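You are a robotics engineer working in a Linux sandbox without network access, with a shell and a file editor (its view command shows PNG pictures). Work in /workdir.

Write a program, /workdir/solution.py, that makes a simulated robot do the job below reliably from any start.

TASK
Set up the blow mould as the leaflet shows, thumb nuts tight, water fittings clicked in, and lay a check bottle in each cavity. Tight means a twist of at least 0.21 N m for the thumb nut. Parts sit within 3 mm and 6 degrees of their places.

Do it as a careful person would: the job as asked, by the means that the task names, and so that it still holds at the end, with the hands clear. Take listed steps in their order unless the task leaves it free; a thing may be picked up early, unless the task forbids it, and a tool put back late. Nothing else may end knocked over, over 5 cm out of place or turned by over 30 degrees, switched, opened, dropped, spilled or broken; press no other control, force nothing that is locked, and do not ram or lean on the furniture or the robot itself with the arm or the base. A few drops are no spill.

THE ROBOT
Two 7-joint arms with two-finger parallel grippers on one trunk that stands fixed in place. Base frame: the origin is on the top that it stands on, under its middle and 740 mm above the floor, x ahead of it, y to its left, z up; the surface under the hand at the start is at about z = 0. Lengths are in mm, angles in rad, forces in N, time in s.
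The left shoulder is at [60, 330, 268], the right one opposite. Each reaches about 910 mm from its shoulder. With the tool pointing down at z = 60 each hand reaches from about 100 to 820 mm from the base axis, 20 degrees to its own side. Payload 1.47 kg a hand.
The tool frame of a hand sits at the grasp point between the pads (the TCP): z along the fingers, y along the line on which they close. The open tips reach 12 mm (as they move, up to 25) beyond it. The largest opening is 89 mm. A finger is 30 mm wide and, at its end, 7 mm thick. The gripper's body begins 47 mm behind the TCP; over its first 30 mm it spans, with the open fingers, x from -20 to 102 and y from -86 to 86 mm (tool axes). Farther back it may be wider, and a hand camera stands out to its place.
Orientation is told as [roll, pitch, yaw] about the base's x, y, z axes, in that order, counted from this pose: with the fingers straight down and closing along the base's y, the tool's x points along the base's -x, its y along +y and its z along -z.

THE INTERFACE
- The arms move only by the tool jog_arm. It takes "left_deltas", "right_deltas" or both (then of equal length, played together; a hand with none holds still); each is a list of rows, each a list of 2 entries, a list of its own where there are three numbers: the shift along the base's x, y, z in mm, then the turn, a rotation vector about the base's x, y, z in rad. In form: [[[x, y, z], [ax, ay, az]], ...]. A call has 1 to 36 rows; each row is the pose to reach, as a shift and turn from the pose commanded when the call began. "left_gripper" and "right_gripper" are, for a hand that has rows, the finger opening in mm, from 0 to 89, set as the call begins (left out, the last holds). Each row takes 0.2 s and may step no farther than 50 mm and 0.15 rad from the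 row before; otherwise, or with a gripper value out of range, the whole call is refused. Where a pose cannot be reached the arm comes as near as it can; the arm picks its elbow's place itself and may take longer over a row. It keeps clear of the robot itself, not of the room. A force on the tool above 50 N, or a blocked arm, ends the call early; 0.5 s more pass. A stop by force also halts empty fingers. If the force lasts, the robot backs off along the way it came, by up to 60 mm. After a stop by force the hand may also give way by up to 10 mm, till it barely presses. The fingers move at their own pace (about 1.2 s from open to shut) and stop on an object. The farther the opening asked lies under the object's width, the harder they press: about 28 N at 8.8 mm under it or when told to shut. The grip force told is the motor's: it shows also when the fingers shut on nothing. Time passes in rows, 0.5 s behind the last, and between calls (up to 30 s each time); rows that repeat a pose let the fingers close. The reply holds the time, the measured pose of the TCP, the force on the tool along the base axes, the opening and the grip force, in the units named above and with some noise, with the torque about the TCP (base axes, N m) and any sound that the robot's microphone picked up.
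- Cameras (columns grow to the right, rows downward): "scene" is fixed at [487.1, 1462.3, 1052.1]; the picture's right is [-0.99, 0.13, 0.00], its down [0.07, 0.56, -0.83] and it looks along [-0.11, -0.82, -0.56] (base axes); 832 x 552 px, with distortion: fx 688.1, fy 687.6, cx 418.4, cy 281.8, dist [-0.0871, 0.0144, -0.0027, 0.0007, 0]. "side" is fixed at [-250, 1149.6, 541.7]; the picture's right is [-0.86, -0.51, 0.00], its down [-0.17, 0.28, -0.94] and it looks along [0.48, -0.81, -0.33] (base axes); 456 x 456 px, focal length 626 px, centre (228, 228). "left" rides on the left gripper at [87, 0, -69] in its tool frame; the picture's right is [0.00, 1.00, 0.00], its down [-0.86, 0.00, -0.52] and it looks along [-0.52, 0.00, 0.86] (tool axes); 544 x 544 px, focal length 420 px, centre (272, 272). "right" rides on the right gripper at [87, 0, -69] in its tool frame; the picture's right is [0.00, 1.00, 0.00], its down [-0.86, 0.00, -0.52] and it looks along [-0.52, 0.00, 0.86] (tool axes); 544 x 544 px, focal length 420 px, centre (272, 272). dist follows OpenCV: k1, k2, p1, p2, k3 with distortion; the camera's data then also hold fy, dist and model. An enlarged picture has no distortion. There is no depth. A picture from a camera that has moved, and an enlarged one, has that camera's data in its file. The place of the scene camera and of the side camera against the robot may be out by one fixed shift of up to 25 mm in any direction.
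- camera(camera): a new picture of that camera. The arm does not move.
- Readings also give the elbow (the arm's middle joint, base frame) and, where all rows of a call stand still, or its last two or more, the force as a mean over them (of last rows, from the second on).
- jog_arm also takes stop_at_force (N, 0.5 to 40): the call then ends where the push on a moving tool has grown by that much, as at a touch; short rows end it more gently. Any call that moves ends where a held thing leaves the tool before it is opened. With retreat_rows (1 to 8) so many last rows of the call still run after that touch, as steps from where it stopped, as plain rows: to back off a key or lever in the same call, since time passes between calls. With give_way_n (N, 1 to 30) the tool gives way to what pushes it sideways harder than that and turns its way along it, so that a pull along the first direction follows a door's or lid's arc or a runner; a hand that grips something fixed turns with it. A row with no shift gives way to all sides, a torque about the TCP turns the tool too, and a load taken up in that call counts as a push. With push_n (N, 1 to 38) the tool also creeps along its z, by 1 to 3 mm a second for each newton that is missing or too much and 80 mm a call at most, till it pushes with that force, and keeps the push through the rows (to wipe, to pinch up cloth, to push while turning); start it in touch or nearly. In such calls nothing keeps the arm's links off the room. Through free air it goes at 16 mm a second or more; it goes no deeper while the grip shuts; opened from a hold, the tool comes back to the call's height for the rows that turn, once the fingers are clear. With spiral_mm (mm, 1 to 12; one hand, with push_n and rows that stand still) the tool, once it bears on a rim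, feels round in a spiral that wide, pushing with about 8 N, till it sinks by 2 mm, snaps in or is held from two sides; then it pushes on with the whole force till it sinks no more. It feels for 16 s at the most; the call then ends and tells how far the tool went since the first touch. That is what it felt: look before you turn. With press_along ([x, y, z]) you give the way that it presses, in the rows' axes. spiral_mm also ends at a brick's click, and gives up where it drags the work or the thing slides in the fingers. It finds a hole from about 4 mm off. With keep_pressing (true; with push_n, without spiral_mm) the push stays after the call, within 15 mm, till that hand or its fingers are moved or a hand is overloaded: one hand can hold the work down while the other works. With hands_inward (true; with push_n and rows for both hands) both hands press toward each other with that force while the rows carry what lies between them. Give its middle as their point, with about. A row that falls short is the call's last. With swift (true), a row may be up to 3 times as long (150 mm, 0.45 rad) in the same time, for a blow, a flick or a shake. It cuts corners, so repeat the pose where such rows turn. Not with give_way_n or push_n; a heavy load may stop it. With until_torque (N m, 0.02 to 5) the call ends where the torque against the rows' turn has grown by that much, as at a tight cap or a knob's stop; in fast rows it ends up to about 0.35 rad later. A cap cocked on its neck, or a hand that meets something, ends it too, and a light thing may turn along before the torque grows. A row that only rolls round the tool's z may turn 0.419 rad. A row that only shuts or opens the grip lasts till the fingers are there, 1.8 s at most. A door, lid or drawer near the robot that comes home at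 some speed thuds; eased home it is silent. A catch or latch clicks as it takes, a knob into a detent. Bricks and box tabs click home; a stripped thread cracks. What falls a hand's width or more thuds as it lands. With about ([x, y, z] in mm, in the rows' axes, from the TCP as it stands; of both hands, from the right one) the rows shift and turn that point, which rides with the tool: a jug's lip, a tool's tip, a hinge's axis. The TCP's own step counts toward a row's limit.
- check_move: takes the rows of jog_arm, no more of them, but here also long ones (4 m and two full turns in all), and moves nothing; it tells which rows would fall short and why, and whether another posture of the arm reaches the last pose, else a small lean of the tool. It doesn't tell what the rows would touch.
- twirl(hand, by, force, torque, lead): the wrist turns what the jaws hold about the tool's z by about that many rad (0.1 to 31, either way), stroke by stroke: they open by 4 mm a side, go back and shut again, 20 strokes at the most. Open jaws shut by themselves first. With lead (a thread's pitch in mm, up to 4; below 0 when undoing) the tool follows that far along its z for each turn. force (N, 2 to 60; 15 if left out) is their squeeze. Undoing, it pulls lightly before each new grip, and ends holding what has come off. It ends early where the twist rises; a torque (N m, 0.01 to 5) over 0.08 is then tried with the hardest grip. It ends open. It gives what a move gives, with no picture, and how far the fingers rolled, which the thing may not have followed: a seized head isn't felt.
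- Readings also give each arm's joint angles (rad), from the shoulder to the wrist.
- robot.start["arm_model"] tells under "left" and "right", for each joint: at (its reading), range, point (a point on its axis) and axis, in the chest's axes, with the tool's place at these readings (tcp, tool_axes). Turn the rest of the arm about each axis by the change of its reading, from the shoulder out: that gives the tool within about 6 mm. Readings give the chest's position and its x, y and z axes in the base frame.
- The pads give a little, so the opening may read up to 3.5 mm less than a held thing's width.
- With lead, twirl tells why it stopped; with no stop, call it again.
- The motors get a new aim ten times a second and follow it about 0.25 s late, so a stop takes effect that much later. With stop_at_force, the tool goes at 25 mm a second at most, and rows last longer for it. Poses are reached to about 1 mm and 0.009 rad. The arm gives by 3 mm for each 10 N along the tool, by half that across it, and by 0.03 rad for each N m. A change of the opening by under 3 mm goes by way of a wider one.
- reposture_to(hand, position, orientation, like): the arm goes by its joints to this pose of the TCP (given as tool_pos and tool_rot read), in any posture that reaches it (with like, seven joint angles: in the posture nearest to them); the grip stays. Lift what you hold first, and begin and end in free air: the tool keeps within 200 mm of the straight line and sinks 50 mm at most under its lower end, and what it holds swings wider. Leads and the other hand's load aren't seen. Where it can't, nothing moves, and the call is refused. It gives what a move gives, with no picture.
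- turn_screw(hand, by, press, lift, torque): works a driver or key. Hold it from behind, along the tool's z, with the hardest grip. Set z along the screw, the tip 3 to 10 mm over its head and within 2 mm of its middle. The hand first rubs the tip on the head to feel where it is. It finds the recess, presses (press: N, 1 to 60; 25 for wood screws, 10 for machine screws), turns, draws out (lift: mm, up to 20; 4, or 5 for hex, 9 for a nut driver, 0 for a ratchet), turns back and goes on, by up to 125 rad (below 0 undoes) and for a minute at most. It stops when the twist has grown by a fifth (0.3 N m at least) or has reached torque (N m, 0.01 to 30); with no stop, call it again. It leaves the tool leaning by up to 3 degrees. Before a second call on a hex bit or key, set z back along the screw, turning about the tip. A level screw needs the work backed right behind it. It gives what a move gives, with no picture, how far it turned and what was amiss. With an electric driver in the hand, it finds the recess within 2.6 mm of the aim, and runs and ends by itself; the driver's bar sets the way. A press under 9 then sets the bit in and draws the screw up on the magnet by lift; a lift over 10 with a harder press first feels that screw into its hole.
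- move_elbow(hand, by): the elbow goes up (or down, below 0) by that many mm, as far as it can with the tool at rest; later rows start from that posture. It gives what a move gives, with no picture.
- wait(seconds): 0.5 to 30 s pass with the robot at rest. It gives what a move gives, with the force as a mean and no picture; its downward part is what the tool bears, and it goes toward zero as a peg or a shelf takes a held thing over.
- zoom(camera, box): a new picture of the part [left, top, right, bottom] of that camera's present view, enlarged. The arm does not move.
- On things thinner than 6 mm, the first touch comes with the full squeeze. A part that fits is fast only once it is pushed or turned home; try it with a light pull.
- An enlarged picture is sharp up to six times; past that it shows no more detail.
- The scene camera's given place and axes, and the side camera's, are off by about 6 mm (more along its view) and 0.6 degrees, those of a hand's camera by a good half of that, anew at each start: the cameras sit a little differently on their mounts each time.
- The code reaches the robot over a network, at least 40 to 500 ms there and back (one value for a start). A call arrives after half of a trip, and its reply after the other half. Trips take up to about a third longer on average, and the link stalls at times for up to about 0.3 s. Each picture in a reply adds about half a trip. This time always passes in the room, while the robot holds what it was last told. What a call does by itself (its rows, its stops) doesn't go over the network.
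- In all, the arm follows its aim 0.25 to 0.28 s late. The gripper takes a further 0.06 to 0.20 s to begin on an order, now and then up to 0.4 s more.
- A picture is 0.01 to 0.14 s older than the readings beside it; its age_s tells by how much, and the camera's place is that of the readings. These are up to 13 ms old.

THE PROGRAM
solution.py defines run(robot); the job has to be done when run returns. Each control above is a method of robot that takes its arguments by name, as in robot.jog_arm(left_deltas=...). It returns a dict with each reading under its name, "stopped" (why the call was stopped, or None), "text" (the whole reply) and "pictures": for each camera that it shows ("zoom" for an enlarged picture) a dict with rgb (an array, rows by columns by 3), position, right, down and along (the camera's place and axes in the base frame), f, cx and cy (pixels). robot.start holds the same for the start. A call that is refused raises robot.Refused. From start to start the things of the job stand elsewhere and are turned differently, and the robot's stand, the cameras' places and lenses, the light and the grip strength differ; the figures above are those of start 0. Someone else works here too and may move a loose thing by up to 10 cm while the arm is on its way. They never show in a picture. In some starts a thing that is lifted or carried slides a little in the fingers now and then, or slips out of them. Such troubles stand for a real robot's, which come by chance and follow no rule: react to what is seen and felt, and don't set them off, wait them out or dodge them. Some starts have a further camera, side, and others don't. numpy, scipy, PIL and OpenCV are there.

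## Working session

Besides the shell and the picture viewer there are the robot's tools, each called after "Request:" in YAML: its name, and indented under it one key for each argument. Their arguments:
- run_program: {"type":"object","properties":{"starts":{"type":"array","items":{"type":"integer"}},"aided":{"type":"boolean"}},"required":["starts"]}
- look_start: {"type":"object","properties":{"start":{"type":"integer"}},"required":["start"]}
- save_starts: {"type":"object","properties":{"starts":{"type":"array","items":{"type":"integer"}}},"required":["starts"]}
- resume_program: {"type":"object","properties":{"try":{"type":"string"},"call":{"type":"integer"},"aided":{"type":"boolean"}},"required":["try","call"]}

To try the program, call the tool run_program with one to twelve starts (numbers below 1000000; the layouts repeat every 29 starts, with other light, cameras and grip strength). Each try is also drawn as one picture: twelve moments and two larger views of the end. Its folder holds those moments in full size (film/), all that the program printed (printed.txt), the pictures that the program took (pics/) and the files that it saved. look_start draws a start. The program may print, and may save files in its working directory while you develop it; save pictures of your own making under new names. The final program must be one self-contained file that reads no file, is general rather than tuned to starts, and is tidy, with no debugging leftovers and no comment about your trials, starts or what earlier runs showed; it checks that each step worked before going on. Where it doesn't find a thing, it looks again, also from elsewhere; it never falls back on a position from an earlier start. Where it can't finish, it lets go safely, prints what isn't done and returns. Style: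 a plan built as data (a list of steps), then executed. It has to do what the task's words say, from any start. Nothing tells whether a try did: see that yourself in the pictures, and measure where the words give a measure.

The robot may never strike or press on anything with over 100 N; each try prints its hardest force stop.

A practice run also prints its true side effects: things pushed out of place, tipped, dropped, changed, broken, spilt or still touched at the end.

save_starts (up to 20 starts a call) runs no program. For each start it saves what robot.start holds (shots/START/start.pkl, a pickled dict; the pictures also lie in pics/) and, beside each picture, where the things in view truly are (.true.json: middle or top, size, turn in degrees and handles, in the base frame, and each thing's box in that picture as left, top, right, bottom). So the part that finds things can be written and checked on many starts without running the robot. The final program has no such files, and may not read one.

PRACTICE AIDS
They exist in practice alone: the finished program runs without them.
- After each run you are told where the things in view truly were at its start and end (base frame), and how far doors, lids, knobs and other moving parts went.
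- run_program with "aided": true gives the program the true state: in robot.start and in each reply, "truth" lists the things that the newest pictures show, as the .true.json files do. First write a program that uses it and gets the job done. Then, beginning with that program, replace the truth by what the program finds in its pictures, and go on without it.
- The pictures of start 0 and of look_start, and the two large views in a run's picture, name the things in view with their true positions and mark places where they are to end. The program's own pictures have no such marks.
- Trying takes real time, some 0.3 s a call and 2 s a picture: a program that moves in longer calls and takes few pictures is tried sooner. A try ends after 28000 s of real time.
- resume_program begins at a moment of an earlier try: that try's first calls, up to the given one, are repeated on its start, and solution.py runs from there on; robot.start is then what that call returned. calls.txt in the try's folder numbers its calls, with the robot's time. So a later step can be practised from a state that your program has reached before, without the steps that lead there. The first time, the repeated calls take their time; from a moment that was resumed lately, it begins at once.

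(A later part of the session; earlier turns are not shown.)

View /workdir/v/a.png

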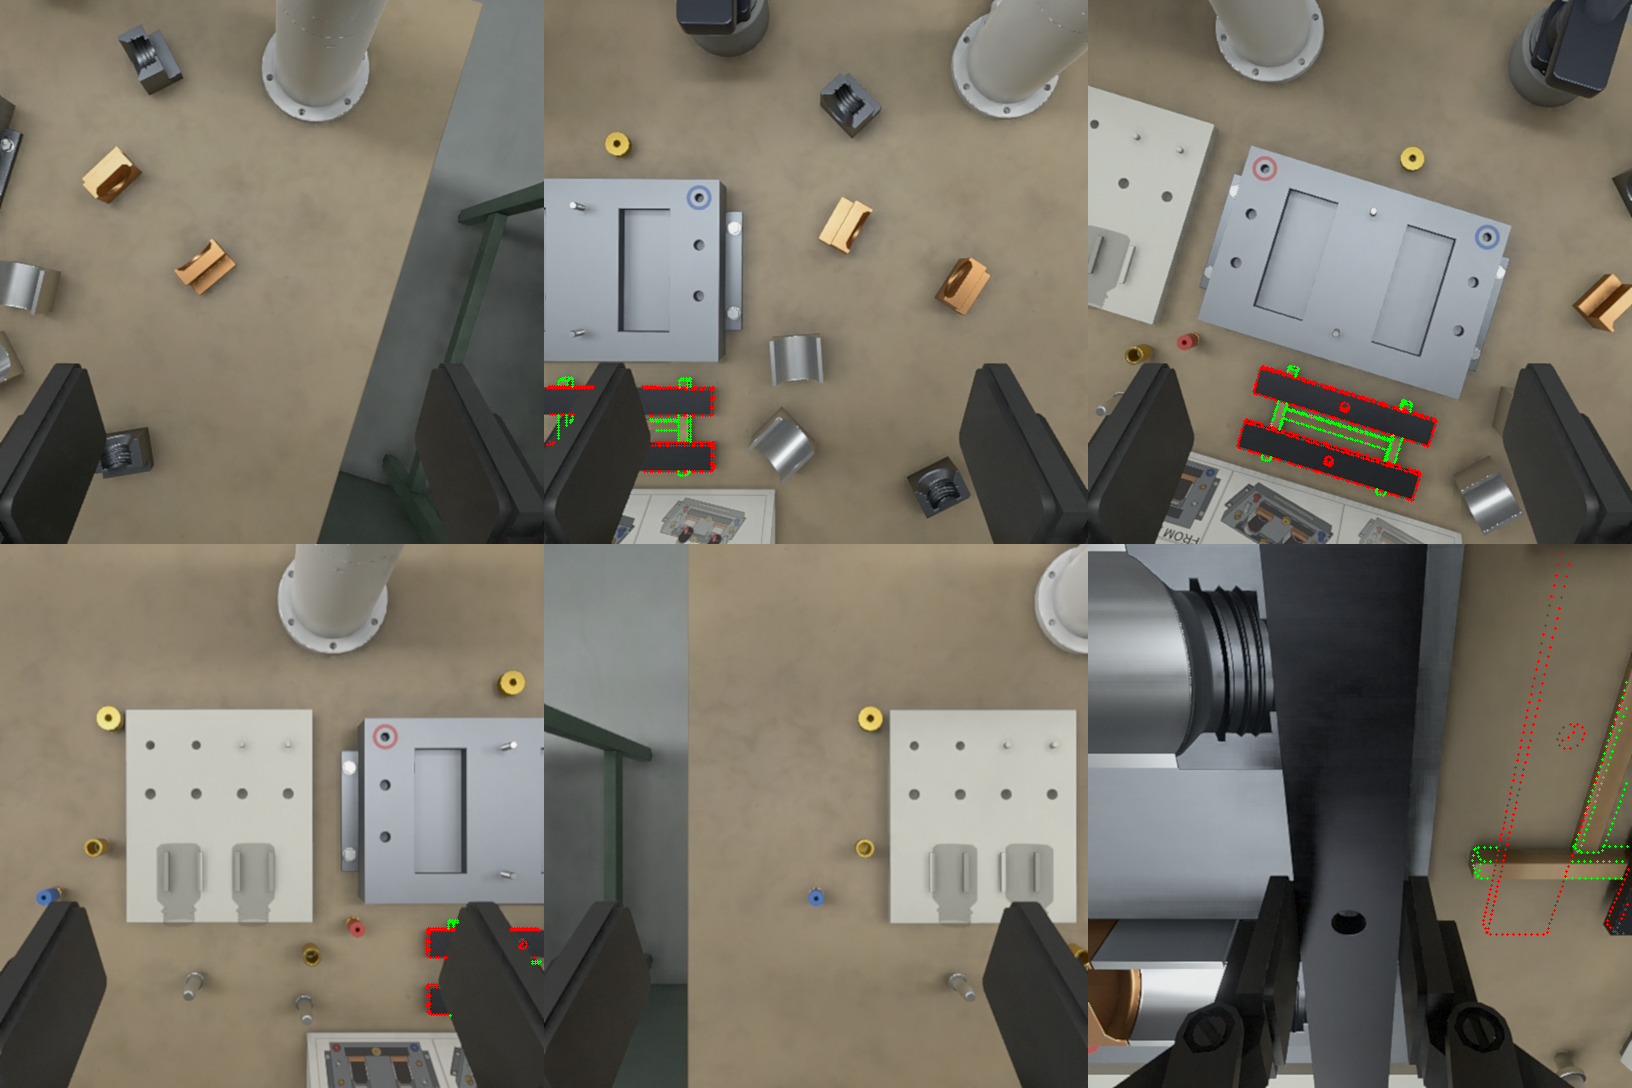

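View /workdir/runs/023_start2/film.png

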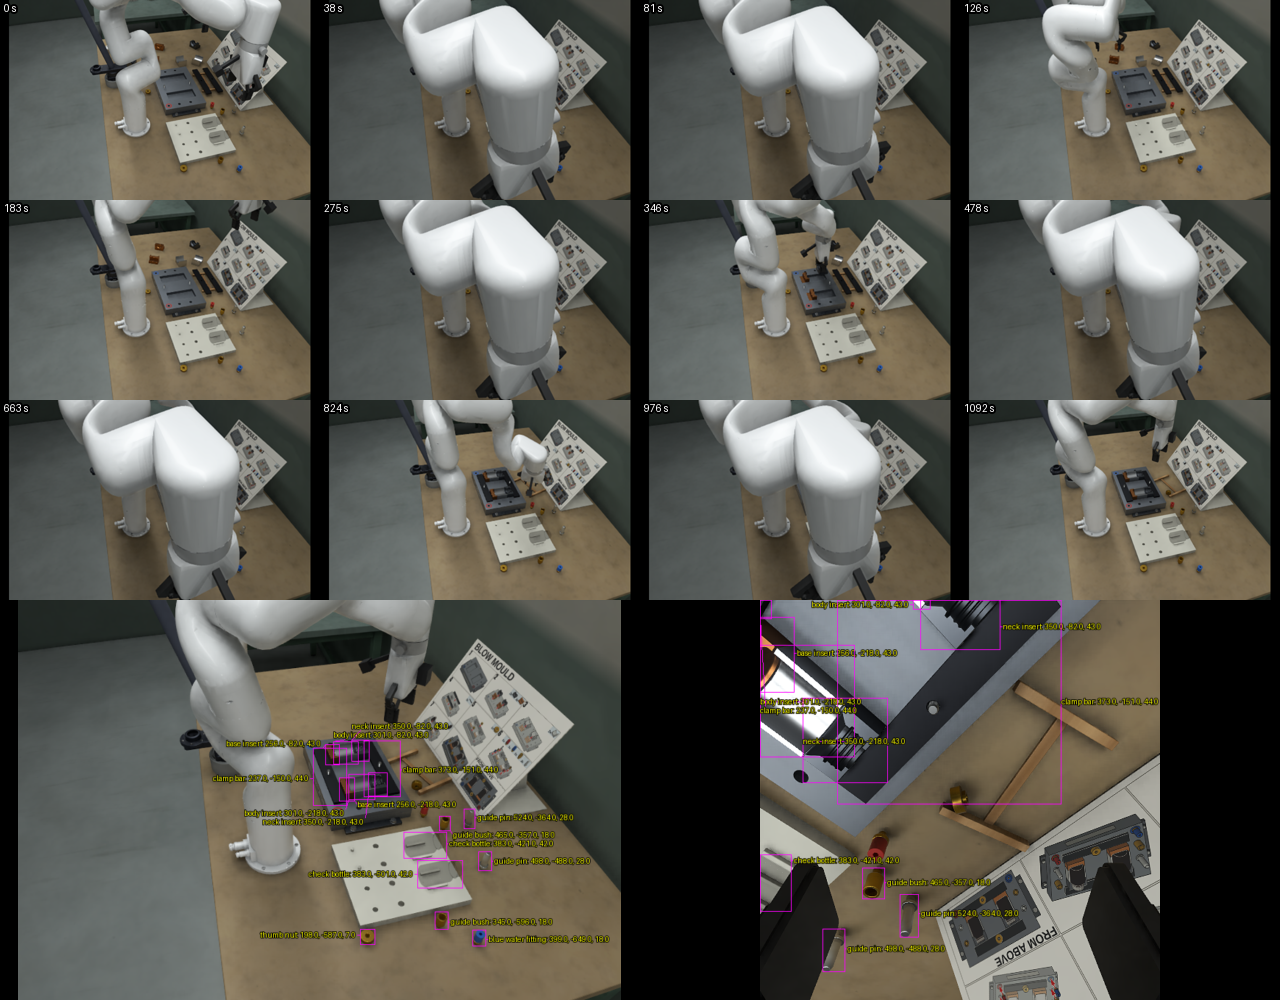

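```bash
cd /workdir; awk '/STEP clamp bar on the far/,/STEP thumb nut on the near/' runs/023_start2/verbose.txt | sed -e 's/ | [a-z]*: the joints allow[^|]*//g' | cut -c1-230 | head -150
```

```text
== STEP clamp bar on the far stud call 258 real 549
 move clamp bar [ 456. -118.   16.] left c1.6(1.3 0.1 0.2) tilt 0->0 open 14 tip [ 0.  0. -2.] end [ 373. -151.   47.] 1s
   #259 repos l    -> [ 455.8 -117.1  101.8] F [ 0.8  0.9 -0.5] gap 65.6 
   #260 jog_a l [0 0 0] 1 {'left_gripper': 44.0} -> [ 455.9 -117.1  101.8] F [-0.8  0.5 -0.5] gap 43.6 left_mean force: [0.02, -0.03, -0.18] | right_mean force: [0.0, 0.1, 0.06]
  sight v75 clamp bar shift [-0.2   0.43  0.  ] turn 0.001 merit 0.91
   #263 jog_a l [ -0.2   0.4 -47. ] 10 {'stop_at_force': 4.0} -> [ 455.3 -117.1   55.3] F [ 0.7 -0.9  0.2] gap 43.6 
   #264 jog_a l [  0.   0. -16.] 7 {'stop_at_force': 4.0} -> [ 455.5 -117.1   39.4] F [-0.7  0.8 -0.6] gap 43.6 
   #265 jog_a l [0 0 0] 1 {'left_gripper': 0.0} -> [ 455.5 -117.    39.3] F [0.8 0.3 0.8] gap 30.0 left_mean force: [-0.03, 0.13, 0.16] | right_mean force: [-0.23, 0.09, -0.05]
   #266 jog_a l [ 0.   0.  63.1] 7  -> [ 455.5 -116.5  102. ] F [-0.3  0.3 -3.8] gap 30.0 
   #267 repos l    -> [ 374.7 -150.3  101.7] F [-0.1  1.2 -4.2] gap 30.0 
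  grasp v76 slide [ 6.81 -0.1  -8.29] turn [0.02 3.32 0.1 ] agree [0.3  0.56]
  mould v77 vs own [-0.56 -0.12  0.  ] vs mean [-1.12 -0.52  0.  ] yaw -0.2 agree 0.76
clamp bar on the far stud: the clamp bar has slid too far in the fingers
   #270 repos l    -> [ 454.6 -124.3  100.6] F [-0.7  0.  -3.6] gap 30.0 
   #271 jog_a l [  0.   0. -59.] 12 {'stop_at_force': 2.5} -> [ 455.5 -123.4   41.5] F [ 0.5 -0.4 -3.7] gap 30.0 
   #272 jog_a l [ 0.  -0.2 -0.3] 1  -> [ 455.4 -123.6   41.7] F [-1.  -0.6 -4.4] gap 30.0 
   #273 jog_a l [  0.   0. -10.] 5 {'stop_at_force': 2.5} -> [ 455.8 -123.8   39.2] F [ 0.   0.2 -1.8] gap 30.0 | stopped in row 3 (left hand): the force on the tool changed by as much as was asked; the commanded pose now lies on 
   #274 jog_a l [0 0 0] 1 {'left_gripper': 44.0} -> [ 455.8 -123.8   39.2] F [-0.8  0.1  0.4] gap 43.6 left_mean force: [-0.16, 0.06, -0.66] | right_mean force: [-0.07, 0.0, -0.2]
   #275 jog_a l [-0.  -0.  59.3] 6  -> [ 455.7 -123.4   98.6] F [-0.1  0.3 -0.4] gap 43.6 
clamp bar on the far stud: the clamp bar was put back
   #276 repos l    -> [476.4 -41.1 220.9] F [ 1.   0.8 -0.3] gap 43.6 
   #277 jog_a l [0 0 0] 1 {'left_gripper': 89.0} -> [476.5 -40.9 221.2] F [0.1 0.1 0.1] gap 88.7 left_mean force: [0.28, -0.15, 0.14] | right_mean force: [0.06, 0.01, 0.24]
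   #279 repos l    -> [ 476.3 -193.1  221.2] F [ 0.4  1.  -0.8] gap 88.7 
  identify#17 ['bar'] [ 456. -117.   16.] -> None 3.3s
   #281 repos l    -> [ 379.6 -137.6  220.9] F [ 0.  -0.7 -0.8] gap 88.7 
  identify#18 ['bar'] [ 456. -117.   16.] -> clamp bar [ 455.7 -124.4   15.9] tilt 0 merit 0.72 0.7s
 move clamp bar [ 456. -124.   16.] left c1.6(1.3 0.1 0.2) tilt 0->0 open 14 tip [ 0.  0. -2.] end [ 373. -151.   47.] 1s
   #283 repos l    -> [ 456.  -124.   102.1] F [-0.5 -0.3  0.5] gap 88.7 
   #284 jog_a l [0 0 0] 1 {'left_gripper': 44.0} -> [ 456.1 -124.2  102.9] F [-0.2  0.4  0.3] gap 43.6 left_mean force: [-0.12, 0.04, 0.09] | right_mean force: [0.08, 0.05, -0.01]
  sight v81 clamp bar shift [0.17 0.02 0.  ] turn 0.001 merit 0.91
   #287 jog_a l [  0.2   0.  -47.1] 10 {'stop_at_force': 4.0} -> [ 456.1 -124.1   55.3] F [ 0.8  1.1 -0.5] gap 43.6 
   #288 jog_a l [ -0.   0. -16.] 7 {'stop_at_force': 4.0} -> [ 456.  -124.4   39.7] F [-0.2 -0.1  0.6] gap 43.6 
   #289 jog_a l [0 0 0] 1 {'left_gripper': 0.0} -> [ 455.9 -124.5   39.5] F [-0.1 -0.9  0.7] gap 29.9 left_mean force: [-0.11, 0.18, 0.17] | right_mean force: [0.03, -0.19, -0.13]
   #290 jog_a l [ 0.   0.  63.5] 7  -> [ 455.4 -124.1  102.5] F [-0.4 -0.1 -4.2] gap 29.9 
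   #291 repos l    -> [ 374.3 -150.3  102.9] F [ 1.4  0.2 -4.5] gap 29.9 
  grasp v82 slide [  5.37   0.2  -11.45] turn [ 0.11 -0.76  3.85] agree [0.36 0.58]
  mould v83 vs own [0.09 0.52 0.  ] vs mean [-0.47  0.12  0.  ] yaw -1.0 agree 0.86
clamp bar on the far stud: the clamp bar has slid too far in the fingers
   #294 repos l    -> [ 455.1 -119.8  100.2] F [ 0.2 -0.7 -3.5] gap 29.9 
   #295 jog_a l [ -0.  -0. -62.] 13 {'stop_at_force': 2.5} -> [ 456.2 -118.8   39.5] F [ 0.8 -0.2 -3. ] gap 29.9 | stopped in row 13 (left hand): the force on the tool changed by as much as was asked; the commanded pose now lies o
   #296 jog_a l [0 0 0] 1 {'left_gripper': 44.0} -> [ 456.2 -118.8   39.7] F [ 0.7 -0.1 -0.1] gap 43.4 left_mean force: [-0.28, 0.01, -0.52] | right_mean force: [0.11, 0.23, -0.19]
   #297 jog_a l [ 0.   0.  59.1] 6  -> [ 455.6 -119.2   99.2] F [ 0.5 -0.6  1. ] gap 43.4 
clamp bar on the far stud: the clamp bar was put back
   #298 repos l    -> [ 435.8 -199.4  219.4] F [-0.3 -0.7  0.8] gap 43.4 
   #299 jog_a l [0 0 0] 1 {'left_gripper': 89.0} -> [ 435.9 -199.4  219.5] F [ 1.  -0.2 -0.6] gap 88.9 left_mean force: [0.09, -0.22, -0.23] | right_mean force: [0.08, 0.2, -0.19]
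   #301 repos l    -> [ 531.9 -103.9  219.4] F [ 0.7  0.2 -0.6] gap 88.9 
  identify#19 ['bar'] [ 456. -124.   15.] -> clamp bar [ 455.6 -132.2   15.9] tilt 0 merit 0.63 6.9s
   #303 repos l    -> [434.9 -56.2 220.6] F [0.2 0.3 0.2] gap 88.9 
  identify#20 ['bar'] [ 456. -124.   15.] -> clamp bar [ 455.7 -118.8   15.9] tilt 2 merit 0.81 0.6s
 move clamp bar [ 456. -119.   16.] left c1.5(1.3 0.1 0.1) tilt 2->0 open 14 tip [ 0.  0. -2.] end [ 373. -151.   47.] 1s
   #305 repos l    -> [ 453.3 -119.2  102.8] F [ 0.1 -0.7  0.4] gap 88.9 
   #306 jog_a l [0 0 0] 1 {'left_gripper': 44.0} -> [ 453.2 -119.   102.4] F [-0.4  0.7  0.7] gap 43.6 left_mean force: [-0.06, -0.08, -0.04] | right_mean force: [0.24, 0.01, -0.11]
  sight v87 clamp bar shift [-0.11  0.37  0.  ] turn 0.000 merit 0.91
   #309 jog_a l [  1.3   0.4 -47.6] 10 {'stop_at_force': 4.0} -> [ 454.3 -119.4   54.9] F [-0.8 -0.6 -0.1] gap 43.6 
   #310 jog_a l [0.1 0.6 0.1] 1  -> [ 454.4 -118.1   54.7] F [ 1.  -0.1 -1. ] gap 43.6 
   #311 jog_a l [  0.5   0.  -16. ] 7 {'stop_at_force': 4.0} -> [ 454.9 -118.1   39.5] F [-0.7 -0.2  0.3] gap 43.6 
   #312 jog_a l [0 0 0] 1 {'left_gripper': 0.0} -> [ 455.1 -118.    39.5] F [-0.8  0.  -0.5] gap 29.9 left_mean force: [0.35, -0.05, -0.03] | right_mean force: [-0.01, 0.16, -0.06]
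   #313 jog_a l [-1.9 -0.  63.9] 7  -> [ 453.2 -118.5  102.8] F [-0.2  0.6 -3. ] gap 29.9 
   #314 repos l    -> [ 373.6 -150.7  101.6] F [ 0.4  0.1 -3.6] gap 29.9 
  grasp v88 slide [ 7.16 -0.01 -9.08] turn [ -0.01 -15.12   1.27] agree [0.31 0.59]
  mould v89 vs own [-0.35 -0.33  0.  ] vs mean [-0.91 -0.73  0.  ] yaw -0.4 agree 0.84
clamp bar on the far stud: the clamp bar has slid too far in the fingers
   #317 repos l    -> [ 451.6 -126.2  101.3] F [ 0.1  0.  -4. ] gap 29.9 
   #318 jog_a l [  1.8   0.  -60.4] 13 {'stop_at_force': 2.5} -> [ 453.4 -126.6   40.6] F [ 0.1 -0.4 -3.7] gap 29.9 | stopped in row 13 (left hand): the force on the tool changed by as much as was asked; the commanded pose now lie
   #319 jog_a l [0 0 0] 1 {'left_gripper': 44.0} -> [ 454.6 -125.6   40.7] F [0.2 0.  0.7] gap 44.1 left_mean force: [0.08, -0.06, -0.52] | right_mean force: [-0.01, -0.04, -0.02]
   #320 jog_a l [-1.7 -0.  58.8] 6  -> [ 453.4 -125.4   99.5] F [-0.1 -0.1 -0.9] gap 44.1 
clamp bar on the far stud: the clamp bar was put back
   #321 repos l    -> [433.6 -43.8 221.1] F [ 0.  -0.4  0.4] gap 44.1 
   #322 jog_a l [0 0 0] 1 {'left_gripper': 89.0} -> [433.8 -43.6 220.7] F [ 0.2 -0.3  0. ] gap 88.8 left_mean force: [0.26, -0.03, -0.09] | right_mean force: [0.16, -0.06, 0.14]
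   #324 repos l    -> [ 529.6 -140.3  221.1] F [ 0.1 -0.7 -0.1] gap 88.8 
  identify#21 ['bar'] [ 454. -120.   16.] -> clamp bar [ 453.5 -127.4   15.2] tilt 0 merit 0.84 0.4s
 move clamp bar [ 454. -127.   15.] left c1.5(1.3 0.1 0.2) tilt 0->0 open 14 tip [ 0.  0. -2.] end [ 373. -151.   47.] 1s
   #326 repos l    -> [ 453.1 -127.8  102.7] F [-0.2  0.1  0.1] gap 88.8 
   #327 jog_a l [0 0 0] 1 {'left_gripper': 44.0} -> [ 453.4 -126.8  102.4] F [1.1 0.  0.1] gap 44.2 left_mean force: [-0.11, 0.01, 0.29] | right_mean force: [0.11, -0.08, -0.24]
  sight v92 clamp bar shift [0.58 0.67 0.  ] turn 0.000 merit 0.91
   #330 jog_a l [  0.6   0.7 -47.8] 10 {'stop_at_force': 4.0} -> [ 454.1 -126.9   54. ] F [-0.2  0.   0.4] gap 44.2 
   #331 jog_a l [  0.   0. -16.] 7 {'stop_at_force': 4.0} -> [ 454.  -126.6   38.6] F [-0.1 -0.3  0.9] gap 44.2 
   #332 jog_a l [0 0 0] 1 {'left_gripper': 0.0} -> [ 454.1 -126.7   38.6] F [ 0.3 -0.3 -0.3] gap 30.2 left_mean force: [-0.04, 0.31, -0.09] | right_mean force: [-0.03, -0.01, -0.11]
   #333 jog_a l [-0.   0.  64.1] 7  -> [ 454.  -126.6  103. ] F [-0.3 -0.2 -4.3] gap 30.2 
   #334 repos l    -> [ 374.8 -150.   102.1] F [ 0.5  0.  -4.2] gap 30.2 
  grasp v93 slide [-0.05  0.15 -0.15] turn [ 0.07  4.25 -0.1 ] agree [0.89 0.89]
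  mould v94 vs own [-0.22  0.32  0.  ] vs mean [-0.78 -0.08  0.  ] yaw -2.2 agree 0.86
   #337 jog_a l [ 2.4 -0.2 -7.3] 2 {'stop_at_force': 4} -> [ 375.3 -151.2   94.8] F [ 0.4 -0.8 -2.8] gap 30.2 
   #338 jog_a l [ 0.   0.  -7.3] 2 {'stop_at_force': 4} -> [ 375.3 -150.9   87.8] F [ 0.5  0.3 -4.2] gap 30.2 
   #339 jog_a l [-3. -0.  0.] 1 {'stop_at_force': 4} -> [ 372.6 -151.2   87.6] F [-0.8 -0.6 -4.5] gap 30.2 
   #340 jog_a l [  0.    0.  -19.9] 14 {'stop_at_force': 4} -> [ 373.  -151.3   67.5] F [-0.3 -0.3 -3.6] gap 30.2 
   #341 jog_a l [0 0 0] 1 {'left_gripper': 40.0} -> [ 373.  -151.3   67.5] F [ 0.2 -0.2  1. ] gap 39.7 left_mean force: [-0.11, 0.03, -1.05] | right_mean force: [0.33, 0.25, -0.03]
   #342 jog_a l [ 0.  -0.  31.3] 4  -> [ 373.1 -151.5   99.6] F [ 0.4 -0.7  0.3] gap 39.7 
  sight v95 clamp bar shift [ 0.05 -1.34  0.  ] turn 0.000 merit 0.87
== STEP clamp bar on the near stud call 343 real 722
 move clamp bar [ 520. -117.   16.] left c1.4(1.3 0.0 0.1) tilt 0->0 open 14 tip [ 0.  0. -2.] end [ 237. -151.   47.] 1s
   #344 repos l    -> [ 519.6 -117.2  102.2] F [ 0.4 -0.1 -0.6] gap 39.7 
   #345 jog_a l [0 0 0] 1 {'left_gripper': 44.0} -> [ 519.8 -117.2  102.5] F [ 0.  -0.5  0.2] gap 43.4 left_mean force: [-0.21, -0.21, 0.19] | right_mean force: [0.1, -0.04, 0.3]
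  sight v96 clamp bar shift [-0.35 -0.89  0.  ] turn 0.000 merit 0.91
   #348 jog_a l [ -0.3  -0.9 -47. ] 10 {'stop_at_force': 4.0} -> [ 519.7 -118.1   55. ] F [-0.1 -0.1  0.6] gap 43.4 
   #349 jog_a l [  0.   0. -16.] 7 {'stop_at_force': 4.0} -> [ 519.9 -118.    39. ] F [-0.1  0.5 -0.5] gap 43.4 
   #350 jog_a l [0 0 0] 1 {'left_gripper': 0.0} -> [ 519.6 -117.9   39.1] F [ 0.5  0.9 -0.1] gap 30.2 left_mean force: [-0.25, 0.53, 0.15] | right_mean force: [-0.13, -0.09, -0.08]
   #351 jog_a l [ 0.   0.  62.9] 7  -> [ 519.6 -118.   102.3] F [-0.4 -0.7 -4.8] gap 30.2 
   #352 repos l    -> [ 237.2 -150.5  102.6] F [-0.1  0.3 -3.7] gap 30.2 
  grasp v97 slide [-0.31  0.39  0.72] turn [ 0.07 -2.63  0.2 ] agree [0.88 0.88]
  mould v98 vs own [0.15 0.44 0.  ] vs mean [-0.41  0.19  0.  ] yaw -0.5 agree 0.84
   #355 jog_a l [-3.  -0.1 -6.7] 2 {'stop_at_force': 4} -> [ 233.6 -150.8   95.8] F [ 0.1  0.2 -4.5] gap 30.2 
   #356 jog_a l [ 0.   0.  -7.3] 2 {'stop_at_force': 4} -> [ 234.  -151.    87.9] F [ 0.   0.  -5.1] gap 30.2 
   #357 jog_a l [3. 0. 0.] 1 {'stop_at_force': 4} -> [ 237.4 -151.5   88.2] F [-0.8 -0.8 -5.2] gap 30.2 
   #358 jog_a l [  0.   0. -20.] 14 {'stop_at_force': 4} -> [ 237.3 -151.3   68.4] F [ 0.8  0.3 -3.4] gap 30.2 
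   #359 jog_a l [0 0 0] 1 {'left_gripper': 40.0} -> [ 237.3 -151.5   68.6] F [-0.6  0.5  0.1] gap 39.6 left_mean force: [-0.08, 0.02, -0.97] | right_mean force: [0.01, -0.06, 0.03]
   #360 jog_a l [ 0.   0.  30.8] 4  -> [ 237.1 -151.2   99.3] F [ 0.2 -0.9 -0.3] gap 39.6 
  sight v99 clamp bar shift [ 0.29 -0.18  0.  ] turn 0.001 merit 0.90
== STEP thumb nut on the far stud call 361 real 755
 move thumb nut [ 159. -126.    7.] left c2.3(1.8 0.4 0.1) tilt 3->0 open 14 tip [0. 0. 5.] end [ 373. -151.   48.] 0s
   #362 repos l    -> [ 158.1 -125.9  105.3] F [-0.7  0.1 -0.5] gap 39.6 
   #363 jog_a l [0 0 0] 1 {'left_gripper': 41.4} -> [ 158.2 -126.   105.2] F [-0.7  0.9 -0.1] gap 41.2 left_mean force: [-0.09, -0.09, 0.0] | right_mean force: [-0.01, 0.25, -0.04]
  sight v100 thumb nut shift [-1.11 -0.1   0.  ] turn 0.000 merit 0.78
   #366 jog_a l [ -1.1  -0.3 -59.3] 12 {'stop_at_force': 4.0} -> [ 156.4 -126.2   45.5] F [-0.4 -0.3  0.6] gap 41.2 
   #367 jog_a l [ -0.  -0. -16.] 7 {'stop_at_force': 4.0} -> [ 156.1 -126.4   30.3] F [0.7 0.4 0. ] gap 41.2 
   #368 jog_a l [0 0 0] 1 {'left_gripper': 0.0} -> [ 156.1 -126.4   30.3] F [ 0.1 -0.1  0.2] gap 27.2 left_mean force: [-0.12, 0.04, 0.25] | right_mean force: [-0.04, 0.06, -0.02]
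   #369 jog_a l [ 0.   0.2 75.8] 8  -> [ 156.6 -125.9  106.3] F [-0.3 -0.5  0.6] gap 27.2 
   #370 repos l    -> [ 373.6 -151.1  105. ] F [-0.4 -0.1  0.5] gap 27.2 
  grasp v101 slide [-2.83  0.18  3.77] turn [ 0.09 26.62 -0.  ] agree [0.6  0.68]
  mould v102 vs own [-0.05  0.34 -0.  ] vs mean [-0.61 -0.05 -0.  ] yaw -1.2 agree 0.85
   #373 jog_a l [ 0.6 -4.  -9.6] 3 {'stop_at_force': 4} -> [ 374.  -154.6   95.7] F [ 0.2  0.4 -1.1] gap 27.2 
   #374 jog_a l [ 0.1 -0.2 -0.3] 1  -> [ 374.1 -154.5   95.7] F [ 0.2 -0.4 -0.9] gap 27.2 
   #375 jog_a l [ 0.   0.  -5.7] 4 {'stop_at_force': 4} -> [ 374.2 -155.1   88.7] F [ 0.2 -0.8 -0.7] gap 27.2 
   #376 twirl l   {'by': 20, 'lead': 1.25, 'torque': 0.32} -> [ 370.8 -155.8   89. ] F [ 0.3 -0.4 -0.5] gap 0.1 left_mean force: [-0.16, -0.06, -0.03] | right_mean force: [-0.11, -0.16, 0.05] | fingers rolled: 6.109 | strokes: 3 |
   #377 jog_a l [0 0 0] 1 {'left_gripper': 37.4} -> [ 370.8 -155.8   88.9] F [-1.  -0.6 -0.7] gap 36.7 left_mean force: [0.02, -0.05, 0.04] | right_mean force: [0.13, 0.07, -0.03]
   #378 jog_a l [-0.1 -0.  10.6] 2  -> [ 370.7 -155.5   99. ] F [ 0.4 -1.  -0.3] gap 36.7 
  sight v103 thumb nut shift [ 3.08 -1.29  0.  ] turn 0.000 merit 0.31
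thumb nut on the far stud: the thumb nut is not seen in its place
   #380 repos l    -> [ 351.9 -227.8  260. ] F [-0.6 -0.1 -0.6] gap 36.7 
   #381 jog_a l [0 0 0] 1 {'left_gripper': 89.0} -> [ 353.1 -227.6  259.8] F [-0.8 -0.6 -0.1] gap 88.4 left_mean force: [0.01, 0.06, -0.03] | right_mean force: [-0.08, 0.19, 0.01]
   #383 repos l    -> [ 449.6 -171.9  260.5] F [-0.2  0.  -0.3] gap 88.4 
  identify#22 ['nut'] [ 373. -151.   55.] -> thumb nut [ 348.7 -158.1   50.3] tilt 35 merit 0.88 1.8s
   #385 repos l    -> [ 344.2 -142.7  269.5] F [-0.2 -0.4  0.7] gap 88.4 
  identify#23 ['nut'] [ 373. -151.   55.] -> thumb nut [ 348.7 -158.1   50.2] tilt 35 merit 0.89 2.4s
 move thumb nut [ 349. -158.   50.] left c4.6(2.3 2.2 0.1) tilt 35->0 open 9 tip [0. 0. 7.] end [ 373. -151.   48.] 0s
   #387 repos l    -> [ 333.9 -157.9  106. ] F [-0.4 -0.3  0. ] gap 88.4 
   #388 jog_a l [0 0 0] 1 {'left_gripper': 36.4} -> [ 334.7 -157.9  105.9] F [ 0.  -0.1 -0.6] gap 36.6 left_mean force: [-0.12, 0.05, -0.06] | right_mean force: [-0.05, 0.01, 0.08]
  sight v107 thumb nut shift [-0.08  0.15  0.  ] turn 0.004 merit 0.90
   #391 jog_a l [ -0.1   0.1 -19.1] 4 {'stop_at_force': 4.0} -> [ 334.  -157.5   86.9] F [0.4 0.1 0.2] gap 36.6 
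   #392 jog_a l [ 0.2 -0.1 -0.2] 1  -> [ 334.  -157.6   87.1] F [0.3 0.1 0.1] gap 36.6 
   #393 jog_a l [  0.   0. -16.] 7 {'stop_at_force': 4.0} -> [ 334.3 -157.9   70.2] F [-0.4  0.   0.1] gap 36.6 
   #394 jog_a l [0 0 0] 1 {'left_gripper': 0.0} -> [ 334.2 -157.8   70. ] F [ 0.5 -0.1  0.4] gap 27.6 left_mean force: [-0.23, 0.09, -0.16] | right_mean force: [0.21, -0.02, 0.16]
   #395 jog_a l [ 0.   0.  34.8] 4  -> [ 334.3 -157.7  105.5] F [ 1.2  0.6 -0.3] gap 27.6 
   #396 repos l    -> [ 333.1 -158.2  130.8] F [ 0.4 -0.1  0.2] gap 27.6 
   #397 repos l    -> [ 373.9 -151.3  131.7] F [ 0.1 -1.  -1. ] gap 27.6 
   #398 repos l    -> [ 374.  -151.4  107.2] F [-0.5  0.4  0.3] gap 27.6 
  grasp v108 slide [-0.35 -0.25 -0.24] turn [-0.27  8.24  0.  ] agree [0.58 0.48]
  mould v109 vs own [-0.46 -0.42  0.  ] vs mean [-1.01 -0.82  0.  ] yaw -1.1 agree 0.82
   #401 jog_a l [ -0.8  -0.6 -14.4] 4 {'stop_at_force': 4} -> [ 372.7 -152.    92.5] F [-0.3  0.   0.2] gap 27.6 
   #402 jog_a l [ 0.   0.  -5.3] 4 {'stop_at_force': 4} -> [ 372.9 -151.    89.1] F [ 0.6  0.5 -0.7] gap 26.3 | stopped in row 4 (left hand): the force on the tool changed by as much as was asked; the commanded pose now lies on th
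```

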